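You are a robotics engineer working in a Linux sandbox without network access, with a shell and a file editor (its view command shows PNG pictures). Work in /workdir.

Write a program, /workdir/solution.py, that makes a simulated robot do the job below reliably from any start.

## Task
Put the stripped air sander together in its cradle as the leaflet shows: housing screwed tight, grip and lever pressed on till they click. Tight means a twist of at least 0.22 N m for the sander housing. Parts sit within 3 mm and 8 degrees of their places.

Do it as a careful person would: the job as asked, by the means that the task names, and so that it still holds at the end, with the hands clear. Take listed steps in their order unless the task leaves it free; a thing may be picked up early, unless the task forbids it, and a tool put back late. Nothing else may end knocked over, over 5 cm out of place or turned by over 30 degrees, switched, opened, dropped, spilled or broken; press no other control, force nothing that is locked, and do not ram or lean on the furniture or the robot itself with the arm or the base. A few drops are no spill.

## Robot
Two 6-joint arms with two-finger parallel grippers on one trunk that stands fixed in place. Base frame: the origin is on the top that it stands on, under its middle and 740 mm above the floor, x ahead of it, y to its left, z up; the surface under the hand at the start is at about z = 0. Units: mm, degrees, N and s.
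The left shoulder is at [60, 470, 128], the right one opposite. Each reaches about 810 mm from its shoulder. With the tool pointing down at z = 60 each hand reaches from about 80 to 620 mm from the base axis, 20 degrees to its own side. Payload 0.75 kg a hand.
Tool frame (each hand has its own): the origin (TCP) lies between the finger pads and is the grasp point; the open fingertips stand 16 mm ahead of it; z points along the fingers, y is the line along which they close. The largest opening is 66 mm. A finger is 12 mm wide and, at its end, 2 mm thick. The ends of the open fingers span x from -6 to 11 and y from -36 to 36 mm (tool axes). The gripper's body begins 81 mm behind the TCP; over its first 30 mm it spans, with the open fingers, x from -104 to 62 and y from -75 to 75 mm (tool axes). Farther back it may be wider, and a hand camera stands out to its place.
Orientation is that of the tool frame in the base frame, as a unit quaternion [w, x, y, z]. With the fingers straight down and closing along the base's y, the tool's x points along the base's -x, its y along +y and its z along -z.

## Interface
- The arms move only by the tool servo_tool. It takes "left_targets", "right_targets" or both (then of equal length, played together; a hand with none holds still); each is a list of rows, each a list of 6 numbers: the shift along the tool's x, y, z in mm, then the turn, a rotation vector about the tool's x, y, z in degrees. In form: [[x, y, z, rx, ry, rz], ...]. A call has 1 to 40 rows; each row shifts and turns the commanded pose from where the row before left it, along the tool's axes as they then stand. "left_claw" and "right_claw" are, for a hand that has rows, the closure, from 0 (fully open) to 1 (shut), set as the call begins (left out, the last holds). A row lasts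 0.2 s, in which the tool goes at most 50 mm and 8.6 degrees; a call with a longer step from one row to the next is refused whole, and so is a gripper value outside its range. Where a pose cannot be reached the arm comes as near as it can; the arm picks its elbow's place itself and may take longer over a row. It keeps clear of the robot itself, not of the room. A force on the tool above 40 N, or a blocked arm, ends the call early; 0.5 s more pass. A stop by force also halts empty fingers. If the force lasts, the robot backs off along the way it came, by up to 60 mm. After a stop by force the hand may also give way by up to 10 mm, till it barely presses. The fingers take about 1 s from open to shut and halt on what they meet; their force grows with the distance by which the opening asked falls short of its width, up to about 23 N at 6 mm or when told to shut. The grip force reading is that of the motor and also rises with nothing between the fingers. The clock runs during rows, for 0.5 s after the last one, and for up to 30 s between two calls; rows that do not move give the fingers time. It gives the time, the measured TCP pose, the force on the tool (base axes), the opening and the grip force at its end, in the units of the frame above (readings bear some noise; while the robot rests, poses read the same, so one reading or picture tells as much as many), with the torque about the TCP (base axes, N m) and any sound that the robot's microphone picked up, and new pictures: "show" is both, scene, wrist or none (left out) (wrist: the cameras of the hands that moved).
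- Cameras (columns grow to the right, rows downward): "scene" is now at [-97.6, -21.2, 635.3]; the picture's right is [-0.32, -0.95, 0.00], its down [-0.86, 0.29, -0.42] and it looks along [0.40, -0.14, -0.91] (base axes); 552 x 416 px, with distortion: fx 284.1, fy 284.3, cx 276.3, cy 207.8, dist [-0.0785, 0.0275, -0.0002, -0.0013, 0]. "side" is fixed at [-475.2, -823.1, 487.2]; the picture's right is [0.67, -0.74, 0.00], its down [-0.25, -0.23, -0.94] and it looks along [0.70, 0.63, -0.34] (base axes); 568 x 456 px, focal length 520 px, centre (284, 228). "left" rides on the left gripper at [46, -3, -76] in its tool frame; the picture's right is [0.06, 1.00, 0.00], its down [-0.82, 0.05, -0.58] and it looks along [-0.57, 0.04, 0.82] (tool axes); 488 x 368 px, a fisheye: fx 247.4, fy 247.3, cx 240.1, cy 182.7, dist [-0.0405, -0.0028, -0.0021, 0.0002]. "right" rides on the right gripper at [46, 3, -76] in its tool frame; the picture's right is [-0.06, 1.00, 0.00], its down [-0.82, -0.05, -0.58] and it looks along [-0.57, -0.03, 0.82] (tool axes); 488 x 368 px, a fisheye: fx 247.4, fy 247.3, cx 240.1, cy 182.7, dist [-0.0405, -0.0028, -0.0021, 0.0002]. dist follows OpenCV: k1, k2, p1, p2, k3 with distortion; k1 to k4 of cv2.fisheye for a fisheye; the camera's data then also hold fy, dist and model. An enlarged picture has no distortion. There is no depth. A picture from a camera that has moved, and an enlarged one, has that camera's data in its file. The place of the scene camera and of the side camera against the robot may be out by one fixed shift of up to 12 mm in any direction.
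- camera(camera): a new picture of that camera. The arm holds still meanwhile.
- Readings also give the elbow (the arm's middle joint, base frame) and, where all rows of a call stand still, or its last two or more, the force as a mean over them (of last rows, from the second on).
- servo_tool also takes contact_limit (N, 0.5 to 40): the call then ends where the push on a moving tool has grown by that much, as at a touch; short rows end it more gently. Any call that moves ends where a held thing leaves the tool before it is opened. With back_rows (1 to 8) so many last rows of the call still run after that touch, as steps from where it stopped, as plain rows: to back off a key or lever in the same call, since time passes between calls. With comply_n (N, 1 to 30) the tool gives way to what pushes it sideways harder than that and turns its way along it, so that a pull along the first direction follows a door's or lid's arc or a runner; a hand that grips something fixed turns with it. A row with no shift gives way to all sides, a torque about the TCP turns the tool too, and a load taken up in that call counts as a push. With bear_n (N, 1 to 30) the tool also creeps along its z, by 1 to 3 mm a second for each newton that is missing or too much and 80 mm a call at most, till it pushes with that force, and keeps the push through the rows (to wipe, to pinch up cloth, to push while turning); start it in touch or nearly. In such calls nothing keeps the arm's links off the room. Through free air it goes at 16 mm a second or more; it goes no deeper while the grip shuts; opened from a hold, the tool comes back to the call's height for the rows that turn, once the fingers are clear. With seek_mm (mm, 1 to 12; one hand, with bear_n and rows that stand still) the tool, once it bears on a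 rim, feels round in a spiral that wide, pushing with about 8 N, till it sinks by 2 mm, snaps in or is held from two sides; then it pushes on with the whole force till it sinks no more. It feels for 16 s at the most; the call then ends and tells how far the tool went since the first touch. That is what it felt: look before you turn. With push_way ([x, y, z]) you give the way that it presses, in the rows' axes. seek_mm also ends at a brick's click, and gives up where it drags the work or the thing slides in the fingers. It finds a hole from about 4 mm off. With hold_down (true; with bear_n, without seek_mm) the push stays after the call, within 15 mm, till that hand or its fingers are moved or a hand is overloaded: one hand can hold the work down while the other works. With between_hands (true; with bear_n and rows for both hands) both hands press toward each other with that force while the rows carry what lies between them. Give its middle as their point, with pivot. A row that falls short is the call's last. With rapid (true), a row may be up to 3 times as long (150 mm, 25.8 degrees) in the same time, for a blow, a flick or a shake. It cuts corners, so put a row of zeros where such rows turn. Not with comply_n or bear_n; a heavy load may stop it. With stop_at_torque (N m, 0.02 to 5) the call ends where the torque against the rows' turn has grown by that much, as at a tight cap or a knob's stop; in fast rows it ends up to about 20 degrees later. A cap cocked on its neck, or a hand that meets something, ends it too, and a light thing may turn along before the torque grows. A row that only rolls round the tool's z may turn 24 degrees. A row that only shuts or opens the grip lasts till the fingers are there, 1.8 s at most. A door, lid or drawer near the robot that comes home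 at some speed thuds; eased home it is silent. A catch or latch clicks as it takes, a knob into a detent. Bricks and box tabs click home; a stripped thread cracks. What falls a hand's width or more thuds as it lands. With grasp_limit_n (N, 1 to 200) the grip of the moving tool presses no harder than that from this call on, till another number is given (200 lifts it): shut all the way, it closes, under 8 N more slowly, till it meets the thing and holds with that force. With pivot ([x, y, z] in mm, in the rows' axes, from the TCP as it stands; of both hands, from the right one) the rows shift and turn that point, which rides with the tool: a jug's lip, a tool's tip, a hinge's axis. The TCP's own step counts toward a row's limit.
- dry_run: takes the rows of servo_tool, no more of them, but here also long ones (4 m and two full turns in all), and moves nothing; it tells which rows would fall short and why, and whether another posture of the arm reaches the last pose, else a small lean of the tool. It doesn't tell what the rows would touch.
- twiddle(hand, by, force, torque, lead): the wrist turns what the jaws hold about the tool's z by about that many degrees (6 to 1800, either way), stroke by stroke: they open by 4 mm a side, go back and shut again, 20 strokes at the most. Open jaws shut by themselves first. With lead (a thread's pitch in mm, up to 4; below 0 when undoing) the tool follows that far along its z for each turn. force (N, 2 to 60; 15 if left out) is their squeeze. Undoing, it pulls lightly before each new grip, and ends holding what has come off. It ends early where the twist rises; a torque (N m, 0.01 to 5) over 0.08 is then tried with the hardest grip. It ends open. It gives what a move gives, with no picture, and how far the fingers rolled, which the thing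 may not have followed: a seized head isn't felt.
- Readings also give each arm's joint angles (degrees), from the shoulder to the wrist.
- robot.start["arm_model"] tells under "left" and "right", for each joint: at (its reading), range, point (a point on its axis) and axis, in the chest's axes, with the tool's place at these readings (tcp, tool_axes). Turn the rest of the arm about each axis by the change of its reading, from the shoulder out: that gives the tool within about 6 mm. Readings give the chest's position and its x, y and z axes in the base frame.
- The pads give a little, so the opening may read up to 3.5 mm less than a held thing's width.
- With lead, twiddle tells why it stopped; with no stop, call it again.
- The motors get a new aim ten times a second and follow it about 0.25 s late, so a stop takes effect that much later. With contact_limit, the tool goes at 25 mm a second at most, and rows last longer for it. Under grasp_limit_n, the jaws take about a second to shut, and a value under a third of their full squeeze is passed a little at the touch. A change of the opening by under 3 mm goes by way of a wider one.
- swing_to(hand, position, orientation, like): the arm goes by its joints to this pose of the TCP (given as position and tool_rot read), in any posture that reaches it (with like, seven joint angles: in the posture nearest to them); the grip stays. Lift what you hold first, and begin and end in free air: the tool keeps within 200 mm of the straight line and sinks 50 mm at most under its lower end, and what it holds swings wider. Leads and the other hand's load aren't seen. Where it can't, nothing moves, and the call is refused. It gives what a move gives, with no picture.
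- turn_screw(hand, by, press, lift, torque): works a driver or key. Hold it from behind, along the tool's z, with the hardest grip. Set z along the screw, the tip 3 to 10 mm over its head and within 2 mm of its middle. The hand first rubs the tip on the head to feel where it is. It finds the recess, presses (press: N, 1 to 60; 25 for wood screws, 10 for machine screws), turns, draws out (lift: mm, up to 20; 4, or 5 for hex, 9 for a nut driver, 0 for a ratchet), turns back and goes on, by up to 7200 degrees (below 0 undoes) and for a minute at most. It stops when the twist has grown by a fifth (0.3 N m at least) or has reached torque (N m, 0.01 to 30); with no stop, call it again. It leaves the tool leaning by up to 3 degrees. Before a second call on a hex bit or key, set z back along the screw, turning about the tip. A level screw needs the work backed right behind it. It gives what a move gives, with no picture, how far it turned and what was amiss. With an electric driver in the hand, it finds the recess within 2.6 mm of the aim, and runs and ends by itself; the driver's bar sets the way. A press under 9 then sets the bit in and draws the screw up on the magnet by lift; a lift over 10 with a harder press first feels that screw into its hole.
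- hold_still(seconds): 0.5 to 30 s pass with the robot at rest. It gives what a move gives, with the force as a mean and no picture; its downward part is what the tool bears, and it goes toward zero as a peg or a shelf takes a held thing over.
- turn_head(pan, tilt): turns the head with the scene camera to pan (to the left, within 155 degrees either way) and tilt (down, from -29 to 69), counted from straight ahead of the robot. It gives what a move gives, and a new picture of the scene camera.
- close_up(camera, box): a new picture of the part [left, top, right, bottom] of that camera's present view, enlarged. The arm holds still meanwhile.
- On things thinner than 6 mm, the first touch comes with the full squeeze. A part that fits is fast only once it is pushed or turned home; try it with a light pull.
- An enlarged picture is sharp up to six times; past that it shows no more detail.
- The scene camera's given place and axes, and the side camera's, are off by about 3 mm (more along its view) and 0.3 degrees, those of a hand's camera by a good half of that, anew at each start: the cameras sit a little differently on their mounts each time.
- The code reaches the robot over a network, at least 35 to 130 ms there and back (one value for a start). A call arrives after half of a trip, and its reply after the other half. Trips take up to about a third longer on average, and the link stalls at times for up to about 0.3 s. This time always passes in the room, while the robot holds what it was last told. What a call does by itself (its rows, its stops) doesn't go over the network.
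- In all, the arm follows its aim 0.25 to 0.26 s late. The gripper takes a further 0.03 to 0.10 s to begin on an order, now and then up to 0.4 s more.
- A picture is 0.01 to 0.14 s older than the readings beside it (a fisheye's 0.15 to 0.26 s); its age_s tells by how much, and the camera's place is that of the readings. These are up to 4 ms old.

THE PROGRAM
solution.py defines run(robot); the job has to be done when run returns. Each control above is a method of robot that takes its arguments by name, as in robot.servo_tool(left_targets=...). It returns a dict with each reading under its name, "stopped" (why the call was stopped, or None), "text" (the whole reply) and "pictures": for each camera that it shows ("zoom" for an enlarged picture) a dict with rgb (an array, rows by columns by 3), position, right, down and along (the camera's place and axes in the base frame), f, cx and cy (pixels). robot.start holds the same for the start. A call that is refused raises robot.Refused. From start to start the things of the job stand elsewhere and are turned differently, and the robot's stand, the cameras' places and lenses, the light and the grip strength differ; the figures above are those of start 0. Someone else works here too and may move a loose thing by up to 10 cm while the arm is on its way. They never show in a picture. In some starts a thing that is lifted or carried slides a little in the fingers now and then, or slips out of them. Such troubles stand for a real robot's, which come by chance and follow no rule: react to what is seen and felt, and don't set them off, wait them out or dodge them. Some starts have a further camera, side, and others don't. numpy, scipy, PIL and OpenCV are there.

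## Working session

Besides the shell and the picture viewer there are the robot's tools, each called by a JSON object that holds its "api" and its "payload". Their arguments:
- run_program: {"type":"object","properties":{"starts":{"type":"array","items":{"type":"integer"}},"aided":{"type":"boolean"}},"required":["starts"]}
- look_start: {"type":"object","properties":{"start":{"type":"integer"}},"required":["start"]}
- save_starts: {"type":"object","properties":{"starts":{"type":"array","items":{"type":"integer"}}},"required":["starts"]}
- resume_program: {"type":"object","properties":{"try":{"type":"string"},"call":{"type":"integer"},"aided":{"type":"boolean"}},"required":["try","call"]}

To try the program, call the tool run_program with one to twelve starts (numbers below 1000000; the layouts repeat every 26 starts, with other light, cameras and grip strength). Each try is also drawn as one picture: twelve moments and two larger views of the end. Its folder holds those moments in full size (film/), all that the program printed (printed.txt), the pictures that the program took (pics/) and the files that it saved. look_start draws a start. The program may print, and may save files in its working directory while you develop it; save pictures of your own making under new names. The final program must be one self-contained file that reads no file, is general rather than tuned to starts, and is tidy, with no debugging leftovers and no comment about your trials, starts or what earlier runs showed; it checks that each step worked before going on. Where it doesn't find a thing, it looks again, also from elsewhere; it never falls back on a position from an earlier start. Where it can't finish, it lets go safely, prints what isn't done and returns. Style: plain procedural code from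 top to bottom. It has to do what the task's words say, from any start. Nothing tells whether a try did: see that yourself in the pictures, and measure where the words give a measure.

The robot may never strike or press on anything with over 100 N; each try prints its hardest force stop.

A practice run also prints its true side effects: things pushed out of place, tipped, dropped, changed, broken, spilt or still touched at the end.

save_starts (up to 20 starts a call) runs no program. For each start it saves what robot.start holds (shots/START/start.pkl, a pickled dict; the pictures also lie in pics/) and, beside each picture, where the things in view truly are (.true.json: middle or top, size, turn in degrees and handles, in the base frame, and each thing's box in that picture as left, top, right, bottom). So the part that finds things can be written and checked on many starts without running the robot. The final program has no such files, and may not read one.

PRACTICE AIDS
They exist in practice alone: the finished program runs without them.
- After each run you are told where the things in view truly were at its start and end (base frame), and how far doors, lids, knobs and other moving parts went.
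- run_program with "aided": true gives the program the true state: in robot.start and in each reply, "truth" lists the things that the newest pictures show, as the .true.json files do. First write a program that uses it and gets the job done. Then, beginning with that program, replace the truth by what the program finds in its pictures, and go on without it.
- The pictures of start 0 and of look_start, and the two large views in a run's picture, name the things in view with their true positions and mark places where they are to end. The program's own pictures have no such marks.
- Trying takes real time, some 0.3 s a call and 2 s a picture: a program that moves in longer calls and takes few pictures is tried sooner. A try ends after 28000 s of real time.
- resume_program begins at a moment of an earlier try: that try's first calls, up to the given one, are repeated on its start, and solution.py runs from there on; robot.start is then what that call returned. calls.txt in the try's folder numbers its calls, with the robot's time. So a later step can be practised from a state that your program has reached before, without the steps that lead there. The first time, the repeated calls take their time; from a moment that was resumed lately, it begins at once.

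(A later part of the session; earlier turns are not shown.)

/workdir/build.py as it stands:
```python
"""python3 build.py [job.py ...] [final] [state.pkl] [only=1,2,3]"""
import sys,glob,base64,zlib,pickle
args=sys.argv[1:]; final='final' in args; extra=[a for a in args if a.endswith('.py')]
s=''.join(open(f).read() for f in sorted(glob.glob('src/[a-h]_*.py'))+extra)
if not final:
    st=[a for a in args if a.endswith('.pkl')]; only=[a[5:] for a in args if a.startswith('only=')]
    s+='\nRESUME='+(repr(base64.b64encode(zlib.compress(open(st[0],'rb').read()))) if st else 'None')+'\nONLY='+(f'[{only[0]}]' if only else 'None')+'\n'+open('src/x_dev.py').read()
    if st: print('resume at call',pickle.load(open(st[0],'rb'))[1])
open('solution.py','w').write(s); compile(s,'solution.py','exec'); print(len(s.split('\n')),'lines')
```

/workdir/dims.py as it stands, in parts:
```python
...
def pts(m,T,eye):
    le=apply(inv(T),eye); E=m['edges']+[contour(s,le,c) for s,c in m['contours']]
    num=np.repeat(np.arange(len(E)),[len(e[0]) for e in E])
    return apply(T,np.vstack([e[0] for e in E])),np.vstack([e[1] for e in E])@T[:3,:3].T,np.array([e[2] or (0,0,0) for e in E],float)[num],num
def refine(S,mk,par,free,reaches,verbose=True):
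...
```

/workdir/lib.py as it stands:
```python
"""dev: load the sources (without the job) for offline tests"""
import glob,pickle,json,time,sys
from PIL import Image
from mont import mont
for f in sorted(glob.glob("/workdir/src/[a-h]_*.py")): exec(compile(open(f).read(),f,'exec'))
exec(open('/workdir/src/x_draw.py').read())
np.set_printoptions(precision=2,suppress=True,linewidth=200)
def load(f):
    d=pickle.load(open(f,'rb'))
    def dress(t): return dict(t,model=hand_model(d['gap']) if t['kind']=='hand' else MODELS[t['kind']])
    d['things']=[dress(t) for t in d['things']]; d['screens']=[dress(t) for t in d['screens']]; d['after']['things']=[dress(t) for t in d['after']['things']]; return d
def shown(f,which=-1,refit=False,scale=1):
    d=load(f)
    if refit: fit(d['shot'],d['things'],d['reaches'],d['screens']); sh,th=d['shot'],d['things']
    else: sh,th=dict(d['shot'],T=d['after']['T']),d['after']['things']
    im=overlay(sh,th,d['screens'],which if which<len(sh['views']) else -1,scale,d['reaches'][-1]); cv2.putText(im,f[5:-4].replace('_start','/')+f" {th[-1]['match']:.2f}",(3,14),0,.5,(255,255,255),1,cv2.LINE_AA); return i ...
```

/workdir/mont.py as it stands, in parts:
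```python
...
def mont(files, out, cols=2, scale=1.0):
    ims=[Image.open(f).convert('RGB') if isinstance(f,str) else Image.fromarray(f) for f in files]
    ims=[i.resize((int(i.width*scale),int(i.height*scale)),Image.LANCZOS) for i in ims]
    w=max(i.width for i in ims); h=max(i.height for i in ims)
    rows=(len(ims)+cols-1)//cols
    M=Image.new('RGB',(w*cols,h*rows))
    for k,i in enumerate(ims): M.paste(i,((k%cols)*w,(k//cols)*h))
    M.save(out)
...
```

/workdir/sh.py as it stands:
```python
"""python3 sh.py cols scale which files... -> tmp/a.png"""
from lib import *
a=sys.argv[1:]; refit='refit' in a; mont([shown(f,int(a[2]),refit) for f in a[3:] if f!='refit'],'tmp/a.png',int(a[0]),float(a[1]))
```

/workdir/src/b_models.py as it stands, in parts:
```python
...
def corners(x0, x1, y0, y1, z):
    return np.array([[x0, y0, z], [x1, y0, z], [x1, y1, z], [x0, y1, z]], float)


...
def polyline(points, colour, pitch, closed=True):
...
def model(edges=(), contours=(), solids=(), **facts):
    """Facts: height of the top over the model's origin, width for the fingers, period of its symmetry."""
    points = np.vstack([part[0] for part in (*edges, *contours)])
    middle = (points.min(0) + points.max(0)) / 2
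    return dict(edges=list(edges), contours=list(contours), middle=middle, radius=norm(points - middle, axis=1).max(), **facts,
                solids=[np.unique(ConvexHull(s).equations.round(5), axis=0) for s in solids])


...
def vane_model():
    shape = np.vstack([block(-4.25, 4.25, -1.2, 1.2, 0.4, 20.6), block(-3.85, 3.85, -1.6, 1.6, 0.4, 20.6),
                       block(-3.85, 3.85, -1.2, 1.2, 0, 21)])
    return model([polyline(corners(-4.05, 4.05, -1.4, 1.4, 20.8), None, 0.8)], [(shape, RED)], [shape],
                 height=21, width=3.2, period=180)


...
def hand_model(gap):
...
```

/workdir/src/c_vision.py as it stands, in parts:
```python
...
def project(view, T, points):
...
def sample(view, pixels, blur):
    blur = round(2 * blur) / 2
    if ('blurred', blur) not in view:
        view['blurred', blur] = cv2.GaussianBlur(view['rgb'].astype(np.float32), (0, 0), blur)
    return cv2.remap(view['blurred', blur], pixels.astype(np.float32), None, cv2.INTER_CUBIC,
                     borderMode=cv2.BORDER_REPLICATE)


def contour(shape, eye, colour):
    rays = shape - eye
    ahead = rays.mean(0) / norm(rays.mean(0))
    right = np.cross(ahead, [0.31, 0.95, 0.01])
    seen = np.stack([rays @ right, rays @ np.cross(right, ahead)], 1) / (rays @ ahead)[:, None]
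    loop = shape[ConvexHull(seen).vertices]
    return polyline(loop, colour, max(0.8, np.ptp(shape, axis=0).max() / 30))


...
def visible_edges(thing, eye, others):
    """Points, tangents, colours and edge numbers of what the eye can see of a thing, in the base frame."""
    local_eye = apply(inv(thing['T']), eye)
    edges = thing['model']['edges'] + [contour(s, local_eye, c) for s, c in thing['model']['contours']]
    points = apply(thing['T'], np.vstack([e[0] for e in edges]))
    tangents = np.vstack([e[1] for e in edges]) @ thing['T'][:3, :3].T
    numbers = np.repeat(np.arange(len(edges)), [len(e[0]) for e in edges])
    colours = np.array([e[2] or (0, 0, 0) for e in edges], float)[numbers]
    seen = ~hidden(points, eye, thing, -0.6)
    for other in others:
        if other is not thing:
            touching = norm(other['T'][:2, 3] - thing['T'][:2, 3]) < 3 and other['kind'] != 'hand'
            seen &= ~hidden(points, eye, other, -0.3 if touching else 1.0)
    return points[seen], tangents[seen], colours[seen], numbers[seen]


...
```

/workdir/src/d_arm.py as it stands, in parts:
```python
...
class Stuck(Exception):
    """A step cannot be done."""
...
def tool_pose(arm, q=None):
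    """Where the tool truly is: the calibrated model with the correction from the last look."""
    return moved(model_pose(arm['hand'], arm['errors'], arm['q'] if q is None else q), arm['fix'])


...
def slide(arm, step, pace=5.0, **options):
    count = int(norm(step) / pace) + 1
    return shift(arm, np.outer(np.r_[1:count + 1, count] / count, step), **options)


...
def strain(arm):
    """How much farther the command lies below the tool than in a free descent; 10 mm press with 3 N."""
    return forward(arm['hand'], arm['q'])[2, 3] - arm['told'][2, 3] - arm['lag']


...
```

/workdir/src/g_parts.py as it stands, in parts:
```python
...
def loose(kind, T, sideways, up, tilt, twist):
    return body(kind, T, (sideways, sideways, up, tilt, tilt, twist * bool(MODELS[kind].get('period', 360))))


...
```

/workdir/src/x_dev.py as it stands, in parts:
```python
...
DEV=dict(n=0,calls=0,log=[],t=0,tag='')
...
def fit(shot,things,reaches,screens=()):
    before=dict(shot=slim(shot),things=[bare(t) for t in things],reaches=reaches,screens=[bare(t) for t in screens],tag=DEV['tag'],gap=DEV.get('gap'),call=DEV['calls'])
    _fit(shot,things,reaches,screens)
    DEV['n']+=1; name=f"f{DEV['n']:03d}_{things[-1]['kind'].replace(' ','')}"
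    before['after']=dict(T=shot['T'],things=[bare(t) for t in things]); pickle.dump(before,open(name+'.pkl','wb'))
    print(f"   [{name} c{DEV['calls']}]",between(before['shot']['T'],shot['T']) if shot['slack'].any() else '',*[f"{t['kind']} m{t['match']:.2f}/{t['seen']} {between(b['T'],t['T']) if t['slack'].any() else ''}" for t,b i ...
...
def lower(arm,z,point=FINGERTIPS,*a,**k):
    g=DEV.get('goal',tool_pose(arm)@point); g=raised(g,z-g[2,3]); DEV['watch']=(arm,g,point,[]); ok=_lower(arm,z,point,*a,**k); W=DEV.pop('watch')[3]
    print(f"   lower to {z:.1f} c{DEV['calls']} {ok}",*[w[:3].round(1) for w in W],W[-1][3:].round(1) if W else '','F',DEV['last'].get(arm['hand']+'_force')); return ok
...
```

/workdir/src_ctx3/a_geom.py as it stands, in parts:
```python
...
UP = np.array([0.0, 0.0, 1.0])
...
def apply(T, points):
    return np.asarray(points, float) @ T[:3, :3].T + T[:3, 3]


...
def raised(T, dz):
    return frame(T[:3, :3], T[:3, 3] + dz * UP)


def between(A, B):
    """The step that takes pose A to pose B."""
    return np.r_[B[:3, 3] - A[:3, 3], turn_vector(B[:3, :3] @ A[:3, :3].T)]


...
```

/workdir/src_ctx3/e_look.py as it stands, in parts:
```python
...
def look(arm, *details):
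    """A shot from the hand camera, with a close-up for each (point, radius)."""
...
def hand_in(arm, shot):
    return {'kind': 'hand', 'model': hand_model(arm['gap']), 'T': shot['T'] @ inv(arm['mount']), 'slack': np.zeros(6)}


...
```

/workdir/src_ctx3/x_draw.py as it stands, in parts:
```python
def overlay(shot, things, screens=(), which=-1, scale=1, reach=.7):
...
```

{"api": "run_program", "payload": {"starts": [0,1,3,5]}}

```text
start 0: the program ran to its end; ended at 241 s after 181 calls; force stops 0; side effects: rebuild vane1 is still touched; picture: runs/023_start0/film.png
truly, at the start (base frame, mm): ball bearing middle [185.0, 88.0, 22.0], turned -105.0 degrees; ball bearing middle [205.0, 165.0, 22.0], turned -105.0 degrees; bronze end plate middle [226.0, 242.0, 23.0], turned -75.0 degrees; motor cylinder middle [283.0, 145.0, 29.0], turned -80.0 degrees; slotted rotor middle [262.0, 67.0, 29.0], turned -95.0 degrees; bronze end plate middle [303.0, 222.0, 23.0], turned -145.0 degrees; rotor vane middle [94.0, -171.0, 21.0], turned -122.0 degrees; sander housing middle [336.0, -309.0, 32.0], turned -68.0 degrees; palm grip middle [340.0, -458.0, 24.0], turned -84.0 degrees; paddle lever middle [272.0, -464.0, 36.0], turned -84.0 degrees; lever rest middle [310.0, -461.0, 28.0], turned -84.0 degrees; leaflet middle [550.0, -410.0, 133.0], turned -100.0 degrees; sander foot middle [220.0, -87.0, 47.0], turned -90.0 degrees; vane holder middle [60.0, -225.0, 9.0], turned -122.0 degrees
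truly, at the end (base frame, mm): ball bearing middle [185.0, 88.0, 22.0], turned -105.0 degrees; ball bearing middle [220.0, -99.0, 48.0], turned -121.0 degrees; bronze end plate middle [220.0, -99.0, 53.0], turned -90.0 degrees; motor cylinder middle [220.0, -99.0, 68.0], turned -91.0 degrees; slotted rotor middle [219.0, -100.0, 68.0], turned -90.0 degrees; bronze end plate middle [303.0, 222.0, 23.0], turned -145.0 degrees; rotor vane middle [214.0, -113.0, 104.0], turned -127.0 degrees; rotor vane middle [79.0, -199.0, 21.0], turned -123.0 degrees; rotor vane middle [61.0, -226.0, 21.0], turned -124.0 degrees; rotor vane middle [44.0, -253.0, 21.0], turned -123.0 degrees; rotor vane middle [26.0, -279.0, 21.0], turned -124.0 degrees; sander housing middle [336.0, -309.0, 32.0], turned -68.0 degrees; palm grip middle [340.0, -458.0, 24.0], turned -84.0 degrees; paddle lever middle [272.0, -464.0, 36.0], turned -84.0 degrees; sander foot middle [220.0, -87.0, 47.0], turned -90.0 degrees; vane holder middle [61.0, -226.0, 9.0], turned -123.0 degrees
 [f039_foot c161] [ 0.15  0.13 -0.21  0.05 -0.03 -0.1 ] cradle m1.00/103  foot m0.92/183 [ 0.   -0.02  0.    0.    0.    0.04]
   [f040_rotor c161]  rotor m0.93/137 [-0.32  0.17  0.31  0.01 -0.16  0.47]
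rotor [-0.32  0.19  0.31  0.01 -0.16  0.43]
== step 4 at call 161 t 211.1
   [f041_holder c165]  holder m1.00/100 [0.51 0.38 0.   0.   0.   0.91]
   [f042_vane c165]  vane m0.99/75 [-0.28 -0.06 -0.    0.    0.    1.18]
   [f043_vane c169]  vane m0.78/85 [-0.48  3.06  0.04  0.33  0.65 -1.37]
   settle c170 True [-0.  -0.1  3.8] [-0.1 -0.2  0.4]
   lower to 25.5 c174 True [ 0.3 -0.5  4.9] [ 0.5 -0.1  1.1] [ 0.6 -0.5  0.6] [ 0.5 -0.6 -0.8] [-0.1 -0.2  0.3] F [0.0, 1.6, 1.4]
   gap 1.9
   [f044_rotor c181] [ 0.21 -0.65 -0.04  0.02 -0.03 -0.08] cradle m1.00/106  foot m0.89/157 [-0.02  0.04  0.    0.    0.    0.62] rotor m0.92/72 [-0.11 -0.85 -0.01 -0.   -0.    0.03]
   [f045_vane c181]  vane m0.46/63 [ 2.1  -1.17  0.29 -1.49 -0.49 -0.  ]
   held [ 2.29 -0.16 29.66] [-0.    1.    0.01]
FAILED Stuck('lost the vane') [('g', 1123), ('fit_vane', 1051), ('insert', 971)]
real time 326 calls 181

start 1: the program ran to its end; ended at 140 s after 101 calls; force stops 0; side effects: rebuild plate1 is still touched; picture: runs/023_start1/film.png
truly, at the start (base frame, mm): ball bearing middle [279.0, 74.0, 22.0], turned -77.0 degrees; ball bearing middle [262.0, 152.0, 22.0], turned -77.0 degrees; bronze end plate middle [244.0, 230.0, 23.0], turned -47.0 degrees; motor cylinder middle [340.0, 170.0, 29.0], turned -52.0 degrees; slotted rotor middle [357.0, 92.0, 29.0], turned -67.0 degrees; bronze end plate middle [322.0, 248.0, 23.0], turned -117.0 degrees; rotor vane middle [93.0, -295.0, 21.0], turned -86.0 degrees; rotor vane middle [96.0, -327.0, 21.0], turned -86.0 degrees; rotor vane middle [98.0, -359.0, 21.0], turned -86.0 degrees; sander housing middle [358.0, -322.0, 32.0], turned -59.0 degrees; palm grip middle [304.0, -483.0, 24.0], turned -88.0 degrees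; paddle lever middle [236.0, -484.0, 36.0], turned -88.0 degrees; lever rest middle [274.0, -484.0, 28.0], turned -88.0 degrees; leaflet middle [593.0, -390.0, 133.0], turned -104.0 degrees; motor parts board middle [301.0, 161.0, 9.0], turned -77.0 degrees; vane holder middle [93.0, -295.0, 9.0], turned -86.0 degrees
truly, at the end (base frame, mm): ball bearing middle [279.0, 74.0, 22.0], turned -77.0 degrees; ball bearing middle [271.0, -101.0, 48.0], turned -92.0 degrees; bronze end plate middle [267.0, -96.0, 135.0], turned -91.0 degrees; motor cylinder middle [340.0, 170.0, 29.0], turned -52.0 degrees; slotted rotor middle [357.0, 92.0, 29.0], turned -67.0 degrees; bronze end plate middle [322.0, 248.0, 23.0], turned -117.0 degrees; rotor vane middle [89.0, -231.0, 21.0], turned -86.0 degrees; rotor vane middle [91.0, -263.0, 21.0], turned -86.0 degrees; rotor vane middle [93.0, -295.0, 21.0], turned -86.0 degrees; rotor vane middle [96.0, -327.0, 21.0], turned -86.0 degrees; rotor vane middle [98.0, -359.0, 21.0], turned -86.0 degrees; sander housing middle [358.0, -322.0, 32.0], turned -59.0 degrees; palm grip middle [304.0, -483.0, 24.0], turned -88.0 degrees; paddle lever middle [236.0, -484.0, 36.0], turned -88.0 degrees; sander foot middle [271.0, -88.0, 47.0], turned -90.0 degrees; motor parts board middle [301.0, 161.0, 9.0], turned -77.0 degrees
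-0.4 -0.3  0.4] [0.1 0.1 0. ] F [0.3, 0.2, 3.0]
   gap 49.3
   [f025_foot c86] [-0.19  0.18  0.1  -0.04 -0.08  0.  ] cradle m0.99/80  foot m0.82/176 [0.02 0.01 0.   0.   0.   0.06]
   [f026_lowerplate c86]  lower plate m0.90/238 [ 0.05 -0.05 -0.45 -0.48 -0.33  0.29]
   held [ 3.8  -0.06 20.16] [-0.35  0.94  0.  ]
   settle c88 True [0.8 0.4 0. ] [-0.6 -0.5  2.7] [ 0.3 -0.  -0.1]
   lower to 48.5 c90 False [-0.7  0.4 37.5] [ 0.4 -0.8 31.1] [-0.4 -0.3  0.3] F [1.5, -0.2, 8.6]
   lower to 48.5 c92 False [ 0.7 -2.9 27.3] [-1.4 -0.5  0.6] F [-1.3, 3.4, 12.7]
   lower to 48.5 c94 False [ 1.7 -5.3 20.4] [-2.5 -0.9  0.8] F [-0.1, 0.2, 14.9]
   lower to 48.5 c96 False [ 1.4 -5.3  7.9] [-1.8 -0.9  0.7] F [0.7, -0.9, 13.4]
   [f027_foot c101] [-0.38  0.71  0.1  -0.13 -0.13  0.07] cradle m0.90/82  foot m0.86/180 [ 0.96 -0.6   0.    0.    0.    0.21]
   [f028_lowerplate c101]  lower plate m0.17/231 [-0.19 -1.08  0.12  1.62  0.77  0.09]
   held [ 2.87 -0.62 20.39] [-0.35  0.94  0.  ]
FAILED Stuck('lost the lower plate') [('g', 1123), ('stack_part', 1028), ('insert', 971)]
real time 197 calls 101

start 3: the program ran to its end; ended at 250 s after 189 calls; force stops 0; side effects: rebuild vane1 is still touched; picture: runs/023_start3/film.png
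truly, at the start (base frame, mm): ball bearing middle [243.0, 112.0, 22.0], turned -96.0 degrees; ball bearing middle [252.0, 192.0, 22.0], turned -96.0 degrees; bronze end plate middle [260.0, 271.0, 23.0], turned -66.0 degrees; motor cylinder middle [331.0, 183.0, 29.0], turned -71.0 degrees; slotted rotor middle [323.0, 104.0, 29.0], turned -86.0 degrees; bronze end plate middle [340.0, 263.0, 23.0], turned -136.0 degrees; rotor vane middle [150.0, -73.0, 21.0], turned -119.0 degrees; rotor vane middle [134.0, -101.0, 21.0], turned -119.0 degrees; rotor vane middle [119.0, -129.0, 21.0], turned -119.0 degrees; rotor vane middle [103.0, -157.0, 21.0], turned -119.0 degrees; rotor vane middle [87.0, -185.0, 21.0], turned -119.0 degrees; sander housing middle [329.0, -290.0, 32.0], turned -94.0 degrees; palm grip middle [303.0, -441.0, 24.0], turned -69.0 degrees; paddle lever middle [239.0, -464.0, 36.0], turned -69.0 degrees; sander foot middle [270.0, -37.0, 47.0], turned -90.0 degrees; motor parts board middle [292.0, 188.0, 9.0], turned -96.0 degrees
truly, at the end (base frame, mm): ball bearing middle [243.0, 112.0, 22.0], turned -96.0 degrees; ball bearing middle [269.0, -49.0, 48.0], turned -112.0 degrees; bronze end plate middle [269.0, -49.0, 53.0], turned -90.0 degrees; motor cylinder middle [269.0, -49.0, 68.0], turned -90.0 degrees; slotted rotor middle [269.0, -49.0, 68.0], turned -91.0 degrees; bronze end plate middle [340.0, 263.0, 23.0], turned -136.0 degrees; rotor vane middle [263.0, -58.0, 103.0], turned -127.0 degrees; rotor vane middle [135.0, -101.0, 21.0], turned -120.0 degrees; rotor vane middle [119.0, -129.0, 21.0], turned -119.0 degrees; rotor vane middle [103.0, -157.0, 21.0], turned -120.0 degrees; rotor vane middle [87.0, -185.0, 21.0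], turned -120.0 degrees; sander housing middle [329.0, -290.0, 32.0], turned -94.0 degrees; palm grip middle [303.0, -441.0, 24.0], turned -69.0 degrees; paddle lever middle [239.0, -464.0, 36.0], turned -69.0 degrees; sander foot middle [269.0, -37.0, 47.0], turned -90.0 degrees; vane holder middle [119.0, -129.0, 9.0], turned -119.0 degrees
, 2.8]
   [f039_foot c169] [ 0.23  0.4  -0.65 -0.04 -0.02 -0.07] cradle m1.00/121  foot m0.91/188 [-0.08  0.03  0.    0.    0.    0.32]
   [f040_rotor c169]  rotor m0.91/139 [-0.23  0.52  0.16 -0.2  -0.16 -0.13]
rotor [-0.15  0.49  0.16 -0.2  -0.16 -0.44]
== step 4 at call 169 t 220.8
   [f041_holder c173]  holder m1.00/100 [0.15 0.14 0.   0.   0.   0.71]
   [f042_vane c173]  vane m0.96/75 [-0.22  0.06  0.    0.    0.    0.25]
   [f043_vane c177]  vane m0.71/84 [ 0.95 -1.35 -0.06  0.   -0.06 -0.65]
   settle c179 True [ 2.1 -0.8  2.7] [-0.1  0.5  1.1] [-0.1  0.   0.6]
   lower to 25.4 c182 True [0.2 0.9 2. ] [-0.2 -0.1  0.5] [-0.1  0.2 -0.2] [-0.   0.1  0.6] F [1.0, 0.1, 1.5]
   gap 1.8
   [f044_rotor c189] [0.44 0.11 0.32 0.23 0.3  0.02] cradle m1.00/107  foot m0.88/156 [-0.   -0.01  0.    0.    0.    0.19] rotor m0.87/60 [-0.26 -0.68  0.22  0.    0.   -0.03]
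   [f045_vane c189]  vane m0.45/64 [ 0.8  -0.76 -0.19 -0.67  0.32 -0.57]
   held [ 3.04  0.35 30.55] [-0.01  1.   -0.  ]
FAILED Stuck('lost the vane') [('g', 1123), ('fit_vane', 1051), ('insert', 971)]
real time 344 calls 189

start 5: the program ran to its end; ended at 300 s after 227 calls; force stops 0; side effects: none; picture: runs/023_start5/film.png
truly, at the start (base frame, mm): ball bearing middle [236.0, 114.0, 22.0], turned -110.0 degrees; ball bearing middle [264.0, 189.0, 22.0], turned -110.0 degrees; bronze end plate middle [292.0, 264.0, 23.0], turned -80.0 degrees; motor cylinder middle [339.0, 161.0, 29.0], turned -85.0 degrees; slotted rotor middle [311.0, 86.0, 29.0], turned -100.0 degrees; bronze end plate middle [367.0, 236.0, 23.0], turned -150.0 degrees; rotor vane middle [271.0, -219.0, 21.0], turned -110.0 degrees; rotor vane middle [260.0, -249.0, 21.0], turned -110.0 degrees; rotor vane middle [249.0, -279.0, 21.0], turned -110.0 degrees; rotor vane middle [239.0, -309.0, 21.0], turned -110.0 degrees; rotor vane middle [228.0, -339.0, 21.0], turned -110.0 degrees; sander housing middle [361.0, -199.0, 32.0], turned -75.0 degrees; palm grip middle [296.0, -464.0, 24.0], turned -94.0 degrees; paddle lever middle [228.0, -459.0, 36.0], turned -94.0 degrees; vane holder middle [249.0, -279.0, 9.0], turned -110.0 degrees; leaflet middle [528.0, -495.0, 133.0], turned -89.0 degrees
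truly, at the end (base frame, mm): ball bearing middle [236.0, 114.0, 22.0], turned -110.0 degrees; ball bearing middle [219.0, -99.0, 48.0], turned -126.0 degrees; bronze end plate middle [219.0, -99.0, 53.0], turned -90.0 degrees; motor cylinder middle [219.0, -99.0, 68.0], turned -90.0 degrees; slotted rotor middle [220.0, -99.0, 68.0], turned -90.0 degrees; bronze end plate middle [367.0, 236.0, 23.0], turned -150.0 degrees; rotor vane middle [213.0, -109.0, 68.0], turned -125.0 degrees; rotor vane middle [260.0, -250.0, 21.0], turned -110.0 degrees; rotor vane middle [219.0, -88.0, 68.0], turned -90.0 degrees; rotor vane middle [238.0, -310.0, 21.0], turned -110.0 degrees; rotor vane middle [227.0, -340.0, 21.0], turned -110.0 degrees; sander housing middle [361.0, -199.0, 32.0], turned -75.0 degrees; palm grip middle [296.0, -464.0, 24.0], turned -94.0 degrees; paddle lever middle [228.0, -459.0, 36.0], turned -94.0 degrees; vane holder middle [249.0, -280.0, 9.0], turned -110.0 degrees; sander foot middle [219.0, -87.0, 47.0], turned -91.0 degrees
2 ] rotor m0.98/140 [ 0.1   0.45  0.03 -0.    0.   -0.03]
   [f054_vane c210]  vane m0.68/56 [ 0.34  0.1  -0.11 -1.1  -0.14 -0.06]
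   held [ 1.14 -0.05 30.35] [-0.01  1.    0.  ]
   settle c211 True [0.5 0.5 3.7] [ 0.1 -0.1  0.3]
   lower to 66.4 c214 True [ 0.4 -0.2  6.4] [0.7 0.2 1.4] [0.6 0.1 0.1] [ 0.2 -0.   0.4] F [-0.6, 1.3, 2.2]
   [f055_rotor c220] [-0.02  0.05  0.24 -0.09  0.    0.02] cradle m1.00/113  foot m0.97/117 [ 0.06 -0.    0.    0.    0.   -0.06] rotor m0.96/140 [ 0.42  0.04 -0.1   0.    0.   -0.65]
   [f056_vane c220]  vane m0.79/62 [ 0.39 -0.63 -1.26  0.85  0.16 -0.67]
vane 2 [-0.16 -0.66 -1.16  0.85  0.16 -0.02]
== step 6 at call 220 t 293.3
   [f057_holder c223]  holder m1.00/76 [-1.   -0.88  0.    0.    0.    1.32]
   [f058_vane c223]  vane m0.00/0 [0. 0. 0. 0. 0. 0.]
   [f059_vane c223]  vane m0.00/0 [0. 0. 0. 0. 0. 0.]
   [f060_vane c223]  vane m0.57/75 [-2.41 -2.64 -0.01  0.    0.   -0.16]
   [f061_vane c227]  vane m0.45/78 [ 1.63  0.27  0.01 -0.08 -0.13  3.11]
FAILED Stuck('cannot pick up the vane') [('g', 1123), ('fit_vane', 1050)]
real time 432 calls 227
```

```bash
cd /workdir && python3 sh.py 4 .8 -1 runs/023_start0/f043* runs/023_start0/f045* runs/023_start3/f045* runs/023_start5/f054* runs/023_start5/f056* runs/023_start5/f060* runs/023_start5/f061* runs/023_start1/f028*; grep -v '^$' runs/023_start5/printed.txt | sed -n '/== step 4/,$p' | cut -c1-250 | head -40
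```

```text
== step 4 at call 162 t 218.6
   [f041_holder c166]  holder m0.99/100 [0.21 0.55 0.   0.   0.   1.15]
   [f042_vane c166]  vane m0.99/75 [ 0.1  -0.14  0.    0.    0.   -0.64]
   [f043_vane c170]  vane m0.82/84 [-1.77  0.3   0.02  0.2   0.4  -0.93]
   settle c171 True [-0.   0.1  3.1] [-0.1 -0.1 -0. ]
   lower to 25.5 c174 True [-0.  -0.5  4.4] [ 0.3 -0.8  1.3] [ 0.3 -1.1 -0.3] [-0.3 -0.1 -0.3] F [-0.2, -0.1, 1.6]
   gap 2.0
   [f044_rotor c181] [-0.72  0.35  0.23 -0.11 -0.26  0.02] cradle m1.00/103  foot m0.89/156 [-0.01  0.21  0.    0.    0.    0.58] rotor m0.96/72 [-0.04 -0.48  0.24 -0.    0.    0.02]
   [f045_vane c181]  vane m0.71/58 [-0.54 -0.39 -0.22 -1.21  0.57 -0.54]
   held [ 3.64 -0.07 30.7 ] [-0.01  1.    0.01]
   settle c183 True [-1.3  0.4  3.6] [0.5 0.1 0.4] [-0.   0.1  0.3]
   lower to 66.4 c186 True [ 0.2 -0.2  3.2] [ 0.5 -0.1  1.7] [ 0.6  0.2 -0.1] [-0.1  0.   0.5] F [0.3, 2.0, 1.0]
   [f046_rotor c192] [ 0.18  0.17  0.16 -0.04 -0.01 -0.02] cradle m1.00/108  foot m0.84/167 [ 0.02 -0.03  0.    0.    0.    0.21] rotor m0.94/87 [ 0.1  -0.25  0.06 -0.   -0.    1.26]
   [f047_vane c192]  vane m0.56/106 [ 0.24 -0.28  1.15  0.52  0.05  1.51]
vane 1 [-0.08  0.13  1.09  0.52  0.05  0.25]
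== step 5 at call 192 t 259.6
   [f048_holder c195]  holder m1.00/76 [-0.1  -0.7   0.    0.    0.    1.18]
   [f049_vane c195]  vane m0.00/0 [0. 0. 0. 0. 0. 0.]
   [f050_vane c195]  vane m0.00/0 [0. 0. 0. 0. 0. 0.]
   [f051_vane c195]  vane m1.00/78 [0.05 0.09 0.   0.   0.   0.43]
   [f052_vane c199]  vane m0.83/88 [-0.71  0.05  0.04  0.03  0.08 -1.56]
   settle c201 True [0.8 0.8 4. ] [-0.4 -0.8  0.7] [-0.   0.   0.3]
   lower to 25.5 c203 True [-0.1 -0.9  2.6] [-0.1 -1.  -0.4] [-0.2  0.   0.5] F [1.2, 0.8, 2.0]
   gap 2.0
   [f053_rotor c210] [ 0.63 -0.35 -0.87  0.07  0.26 -0.01] cradle m1.00/116  foot m0.99/113 [-0.15  0.14  0.    0.    0.   -0.2 ] rotor m0.98/140 [ 0.1   0.45  0.03 -0.    0.   -0.03]
   [f054_vane c210]  vane m0.68/56 [ 0.34  0.1  -0.11 -1.1  -0.14 -0.06]
   held [ 1.14 -0.05 30.35] [-0.01  1.    0.  ]
   settle c211 True [0.5 0.5 3.7] [ 0.1 -0.1  0.3]
   lower to 66.4 c214 True [ 0.4 -0.2  6.4] [0.7 0.2 1.4] [0.6 0.1 0.1] [ 0.2 -0.   0.4] F [-0.6, 1.3, 2.2]
   [f055_rotor c220] [-0.02  0.05  0.24 -0.09  0.    0.02] cradle m1.00/113  foot m0.97/117 [ 0.06 -0.    0.    0.    0.   -0.06] rotor m0.96/140 [ 0.42  0.04 -0.1   0.    0.   -0.65]
   [f056_vane c220]  vane m0.79/62 [ 0.39 -0.63 -1.26  0.85  0.16 -0.67]
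vane 2 [-0.16 -0.66 -1.16  0.85  0.16 -0.02]
== step 6 at call 220 t 293.3
   [f057_holder c223]  holder m1.00/76 [-1.   -0.88  0.    0.    0.    1.32]
   [f058_vane c223]  vane m0.00/0 [0. 0. 0. 0. 0. 0.]
   [f059_vane c223]  vane m0.00/0 [0. 0. 0. 0. 0. 0.]
   [f060_vane c223]  vane m0.57/75 [-2.41 -2.64 -0.01  0.    0.   -0.16]
   [f061_vane c227]  vane m0.45/78 [ 1.63  0.27  0.01 -0.08 -0.13  3.11]
FAILED Stuck('cannot pick up the vane') [('g', 1123), ('fit_vane', 1050)]
real time 432 calls 227
```

View /workdir/tmp/a.png

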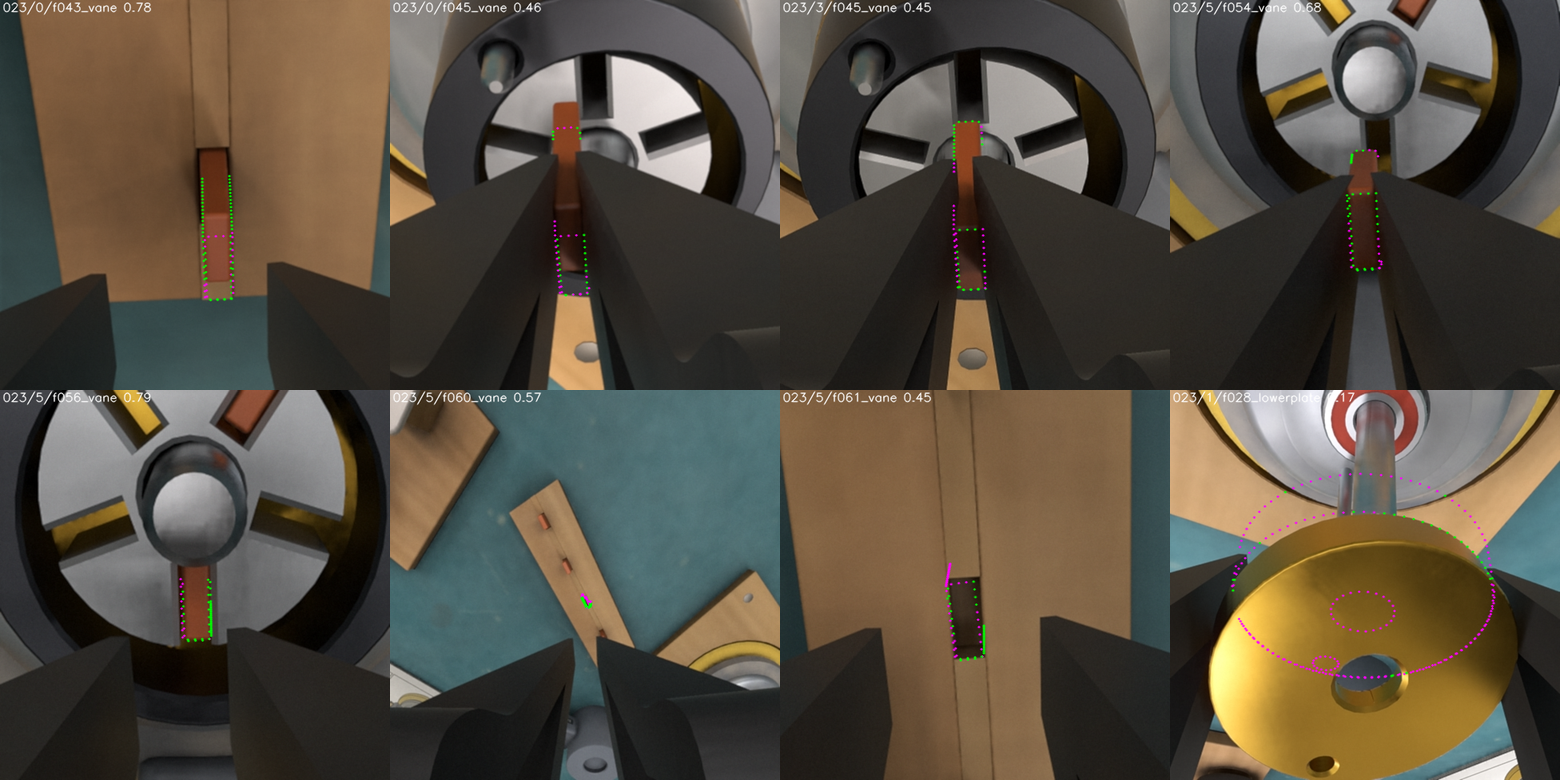

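```bash
cd /workdir && cat > src/t_pin.py <<'EOF'

def feed(arm, z):
    lower(arm, 89, arm['held'])
    for k in range(9):
        r=slide(arm,-1.5*UP,pace=1)
        T=tool_pose(arm)@arm['held']; print('   at',between(raised(DEV['goal'],-DEV['goal'][2,3]),T),'strain',round(strain(arm),1),r['left_force'],r['left_moment'])
        if k%2==0:
            p=loose(DEV['kind'],T,1,1,3,2); shot=dict(look(arm,(apply(T,[10,0,5]),25)),slack=np.zeros(6)); fit(shot,[p],(2,1,.6,.4),[hand_in(arm,shot)])
    raise Stuck('end')
DEVKIND='lower plate'
EOF
sed -i "s/DEV\['kind'\]/'lower plate'/" src/t_pin.py; python3 build.py src/t_pin.py runs/023_start1/state_1.pkl
```

```text
resume at call 69
1152 lines
```

{"api": "resume_program", "payload": {"try": "runs/023_start1", "call": 69}}

```text
start 1: the program ran to its end; ended at 130 s after 40 calls; force stops 0; side effects: rebuild plate1 is still touched; picture: runs/024_start1/film.png
truly, at the start (base frame, mm): ball bearing middle [279.0, 74.0, 22.0], turned -77.0 degrees; ball bearing middle [262.0, 152.0, 22.0], turned -77.0 degrees; bronze end plate middle [244.0, 230.0, 23.0], turned -47.0 degrees; motor cylinder middle [340.0, 170.0, 29.0], turned -52.0 degrees; slotted rotor middle [357.0, 92.0, 29.0], turned -67.0 degrees; bronze end plate middle [322.0, 248.0, 23.0], turned -117.0 degrees; rotor vane middle [93.0, -295.0, 21.0], turned -86.0 degrees; rotor vane middle [96.0, -327.0, 21.0], turned -86.0 degrees; rotor vane middle [98.0, -359.0, 21.0], turned -86.0 degrees; sander housing middle [358.0, -322.0, 32.0], turned -59.0 degrees; palm grip middle [304.0, -483.0, 24.0], turned -88.0 degrees; paddle lever middle [236.0, -484.0, 36.0], turned -88.0 degrees; lever rest middle [274.0, -484.0,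 28.0], turned -88.0 degrees; leaflet middle [593.0, -390.0, 133.0], turned -104.0 degrees; motor parts board middle [301.0, 161.0, 9.0], turned -77.0 degrees; vane holder middle [93.0, -295.0, 9.0], turned -86.0 degrees
truly, at the end (base frame, mm): ball bearing middle [279.0, 74.0, 22.0], turned -77.0 degrees; ball bearing middle [270.0, -99.0, 48.0], turned -94.0 degrees; bronze end plate middle [270.0, -99.0, 81.0], turned -91.0 degrees; motor cylinder middle [340.0, 170.0, 29.0], turned -52.0 degrees; slotted rotor middle [357.0, 92.0, 29.0], turned -67.0 degrees; bronze end plate middle [322.0, 248.0, 23.0], turned -117.0 degrees; rotor vane middle [89.0, -231.0, 21.0], turned -86.0 degrees; rotor vane middle [91.0, -263.0, 21.0], turned -86.0 degrees; rotor vane middle [93.0, -295.0, 21.0], turned -86.0 degrees; rotor vane middle [96.0, -327.0, 21.0], turned -86.0 degrees; rotor vane middle [98.0, -359.0, 21.0], turned -86.0 degrees; sander housing middle [358.0, -322.0, 32.0], turned -59.0 degrees; palm grip middle [304.0, -483.0, 24.0], turned -88.0 degrees; paddle lever middle [236.0, -484.0, 36.0], turned -88.0 degrees; sander foot middle [270.0, -87.0, 47.0], turned -90.0 degrees; motor parts board middle [301.0, 161.0, 9.0], turned -77.0 degrees
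 at [-0.24  0.55 83.83  0.51 -0.27 -0.  ] strain -1.1 [1.5, -3.6, 2.0] [0.0, 0.05, -0.06]
   [f007_lowerplate c97]  lower plate m0.90/210 [-0.07 -0.04 -0.08  0.02  0.05 -0.  ]
   at [-0.03  0.33 83.34  0.41 -0.27  0.1 ] strain -0.1 [1.6, -3.2, 2.3] [0.0, 0.0, -0.01]
   at [-0.23  0.19 82.45  0.37 -0.28  0.08] strain 0.5 [1.5, -2.5, 2.0] [0.06, 0.03, -0.01]
   [f008_lowerplate c101]  lower plate m0.91/210 [-0.05 -0.06 -0.11 -0.04  0.1   0.02]
   at [-0.27  0.26 81.11  0.41 -0.26  0.08] strain 0.6 [0.3, 0.2, 1.9] [0.08, -0.04, 0.0]
   at [-0.19 -0.04 79.98  0.36 -0.28  0.08] strain 1.0 [0.8, -1.4, 1.8] [0.06, -0.01, -0.03]
   [f009_lowerplate c105]  lower plate m0.90/210 [-0.04 -0.08 -0.13 -0.07  0.1  -0.07]
   at [-0.35  0.1  78.21  0.38 -0.23  0.16] strain 0.7 [0.7, -1.6, 2.1] [0.11, 0.02, -0.04]
   at [-0.24  0.28 76.76  0.41 -0.22  0.18] strain 0.7 [0.7, -2.2, 1.7] [0.11, 0.04, -0.04]
   [f010_lowerplate c109]  lower plate m0.91/210 [-0.05 -0.05 -0.1  -0.04  0.1  -0.05]
FAILED Stuck('end') [('g', 1133), ('stack_part', 1028), ('insert', 973), ('feed', 1081)]
real time 70 calls 109
```

```bash
cd /workdir && python3 - <<'EOF'
s=open('src/b_models.py').read()
a=s.index("WOOD = "); b=s.index("SLOTS =")
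s=s[:a]+'''WOOD = (0.9, 0.0, -0.6, 0)               # weights of red, green, blue and redness
YELLOW = (0.2, 0.5, -0.8, 0)
RED = (0.6, -0.7, -0.3, 0)
RUST = (0, 0, 0, 1)
BRIGHT = (0.45, 0.45, 0.45, 0)
DARK = (-0.45, -0.45, -0.45, 0)
GREY = (0.9, -0.8, 0.0, 0)
SILVER = (0.1, 0.3, 0.7, 0)
'''+s[b:]
s=s.replace("""    return model([polyline(corners(-4.05, 4.05, -1.4, 1.4, 20.8), None, 0.8)], [(shape, RED)], [shape],
                 height=21, width=3.2, period=180)""","""    ends = [polyline([[x, -1.2, 20.8], [x, 1.2, 20.8]], None, 0.6, False) for x in (-4.05, 4.05)]
    return model(ends, [(shape, RUST)], [shape], height=21, width=3.2, period=180)""")
open('src/b_models.py','w').write(s)
s=open('src/c_vision.py').read()
s=s.replace("""        view['blurred', blur] = cv2.GaussianBlur(view['rgb'].astype(np.float32), (0, 0), blur)
""","""        red, green, blue = cv2.split(cv2.GaussianBlur(view['rgb'].astype(np.float32), (0, 0), blur))
        view['blurred', blur] = cv2.merge([red, green, blue, 300 * np.maximum((red - green) / (red + green + 20) - 0.12, 0)])
""")
s=s.replace("e[2] or (0, 0, 0) for","e[2] or (0, 0, 0, 0) for")
s=s.replace("max(0.8, np.ptp(shape, axis=0).max() / 30)","max(0.6, np.ptp(shape, axis=0).max() / 35)")
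open('src/c_vision.py','w').write(s)
EOF
sed -i 's/e\[2\] or (0,0,0) for/e[2] or (0,0,0,0) for/' dims.py
cat > t23.py <<'EOF'
from lib import *
ims=[]
def redness(shot,T): return float(np.median(sample(shot['views'][-1],project(shot['views'][-1],shot['T'],apply(T,[[[x,0,20.5] for x in (-3,-1.5,0,1.5,3)]])),1)[...,3]))
for f in sorted(glob.glob('runs/023_start*/f*_vane.pkl')):
    d=load(f); p=d['things'][0]; T0=p['T']
    if d['gap']>4 and d['gap']<5: d['screens'][0]['model']=hand_model(1.9+2)
    fit(d['shot'],d['things'],d['reaches'],d['screens']); print(f[5:],d['gap'],round(p['match'],2),p['seen'],p['matches'][:3],between(T0,p['T']),round(redness(d['shot'],p['T'])))
    if p['seen']: ims+=[overlay(d['shot'],d['things'],d['screens'],reach=.4)]
mont([i for i in ims][:15],'tmp/a.png',5,.65)
EOF
python3 t23.py
```

```text
023_start0/f042_vane.pkl 65.9 1.0 71 [0.8 0.8 1. ] [-0.17 -0.14 -0.    0.    0.    4.45] 36
023_start0/f043_vane.pkl 15.5 0.84 85 [0.2  0.8  0.86] [-1.26  0.86 -0.04 -0.1  -0.36  0.69] 42
023_start0/f045_vane.pkl 4.7 0.38 29 [0.   0.6  0.38] [ 2.17 -1.03  0.34 -0.12  0.61  0.19] 19
023_start3/f042_vane.pkl 66.0 0.99 71 [0.8  0.8  0.98] [-0.21 -0.14 -0.    0.    0.    1.31] 38
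023_start3/f043_vane.pkl 14.7 0.76 85 [0.   0.8  0.79] [ 1.   -1.46 -0.01  0.12 -0.01 -1.67] 49
023_start3/f045_vane.pkl 4.7 0.86 35 [0.8  0.8  0.81] [ 0.76 -0.74 -0.25 -0.78  0.29  0.1 ] 32
023_start5/f042_vane.pkl 65.9 1.0 71 [0.8 0.8 1. ] [ 0.02 -0.2  -0.    0.    0.   -2.67] 36
023_start5/f043_vane.pkl 14.6 0.96 85 [0.2 0.8 1. ] [-1.43  0.21 -0.06 -0.03 -0.21  1.35] 38
023_start5/f045_vane.pkl 4.7 0.94 33 [0.8  0.8  0.92] [-0.45 -0.3  -0.35 -1.04  0.61 -0.91] 31
023_start5/f047_vane.pkl 7.8 0.5 113 [0.8  0.8  0.47] [ 0.43 -0.35  1.14  0.34 -0.41  1.39] 40
023_start5/f049_vane.pkl 7.8 0.0 0 [0. 0. 0.] [0. 0. 0. 0. 0. 0.] 0
023_start5/f050_vane.pkl 7.8 0.0 0 [0. 0. 0.] [0. 0. 0. 0. 0. 0.] 0
023_start5/f051_vane.pkl 7.8 1.0 76 [0.8 0.8 1. ] [ 0.16  0.16  0.    0.    0.   -1.69] 34
023_start5/f052_vane.pkl 14.8 0.84 76 [0.8  0.8  0.82] [-0.4  -0.22  0.03 -0.25 -0.45  0.83] 42
023_start5/f054_vane.pkl 4.7 0.96 28 [0.8  0.8  0.95] [ 0.21  0.22 -0.23 -0.87  0.79 -0.06] 34
023_start5/f056_vane.pkl 7.8 0.97 60 [0.   0.8  0.96] [ 0.49 -0.66 -0.81  0.89  0.29  0.56] 48
023_start5/f058_vane.pkl 7.8 0.0 0 [0. 0. 0.] [0. 0. 0. 0. 0. 0.] 0
023_start5/f059_vane.pkl 7.8 0.2 4 [0.  0.  0.8] [-0.02  0.02  0.    0.    0.   -0.01] 0
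023_start5/f060_vane.pkl 7.8 0.03 76 [0.4 0.  0. ] [ 0.32  0.88  0.    0.    0.   -0.14] 0
023_start5/f061_vane.pkl 14.8 0.21 84 [0.   0.   0.24] [-1.56  1.43  0.    0.06  0.18 -0.45] 0
```

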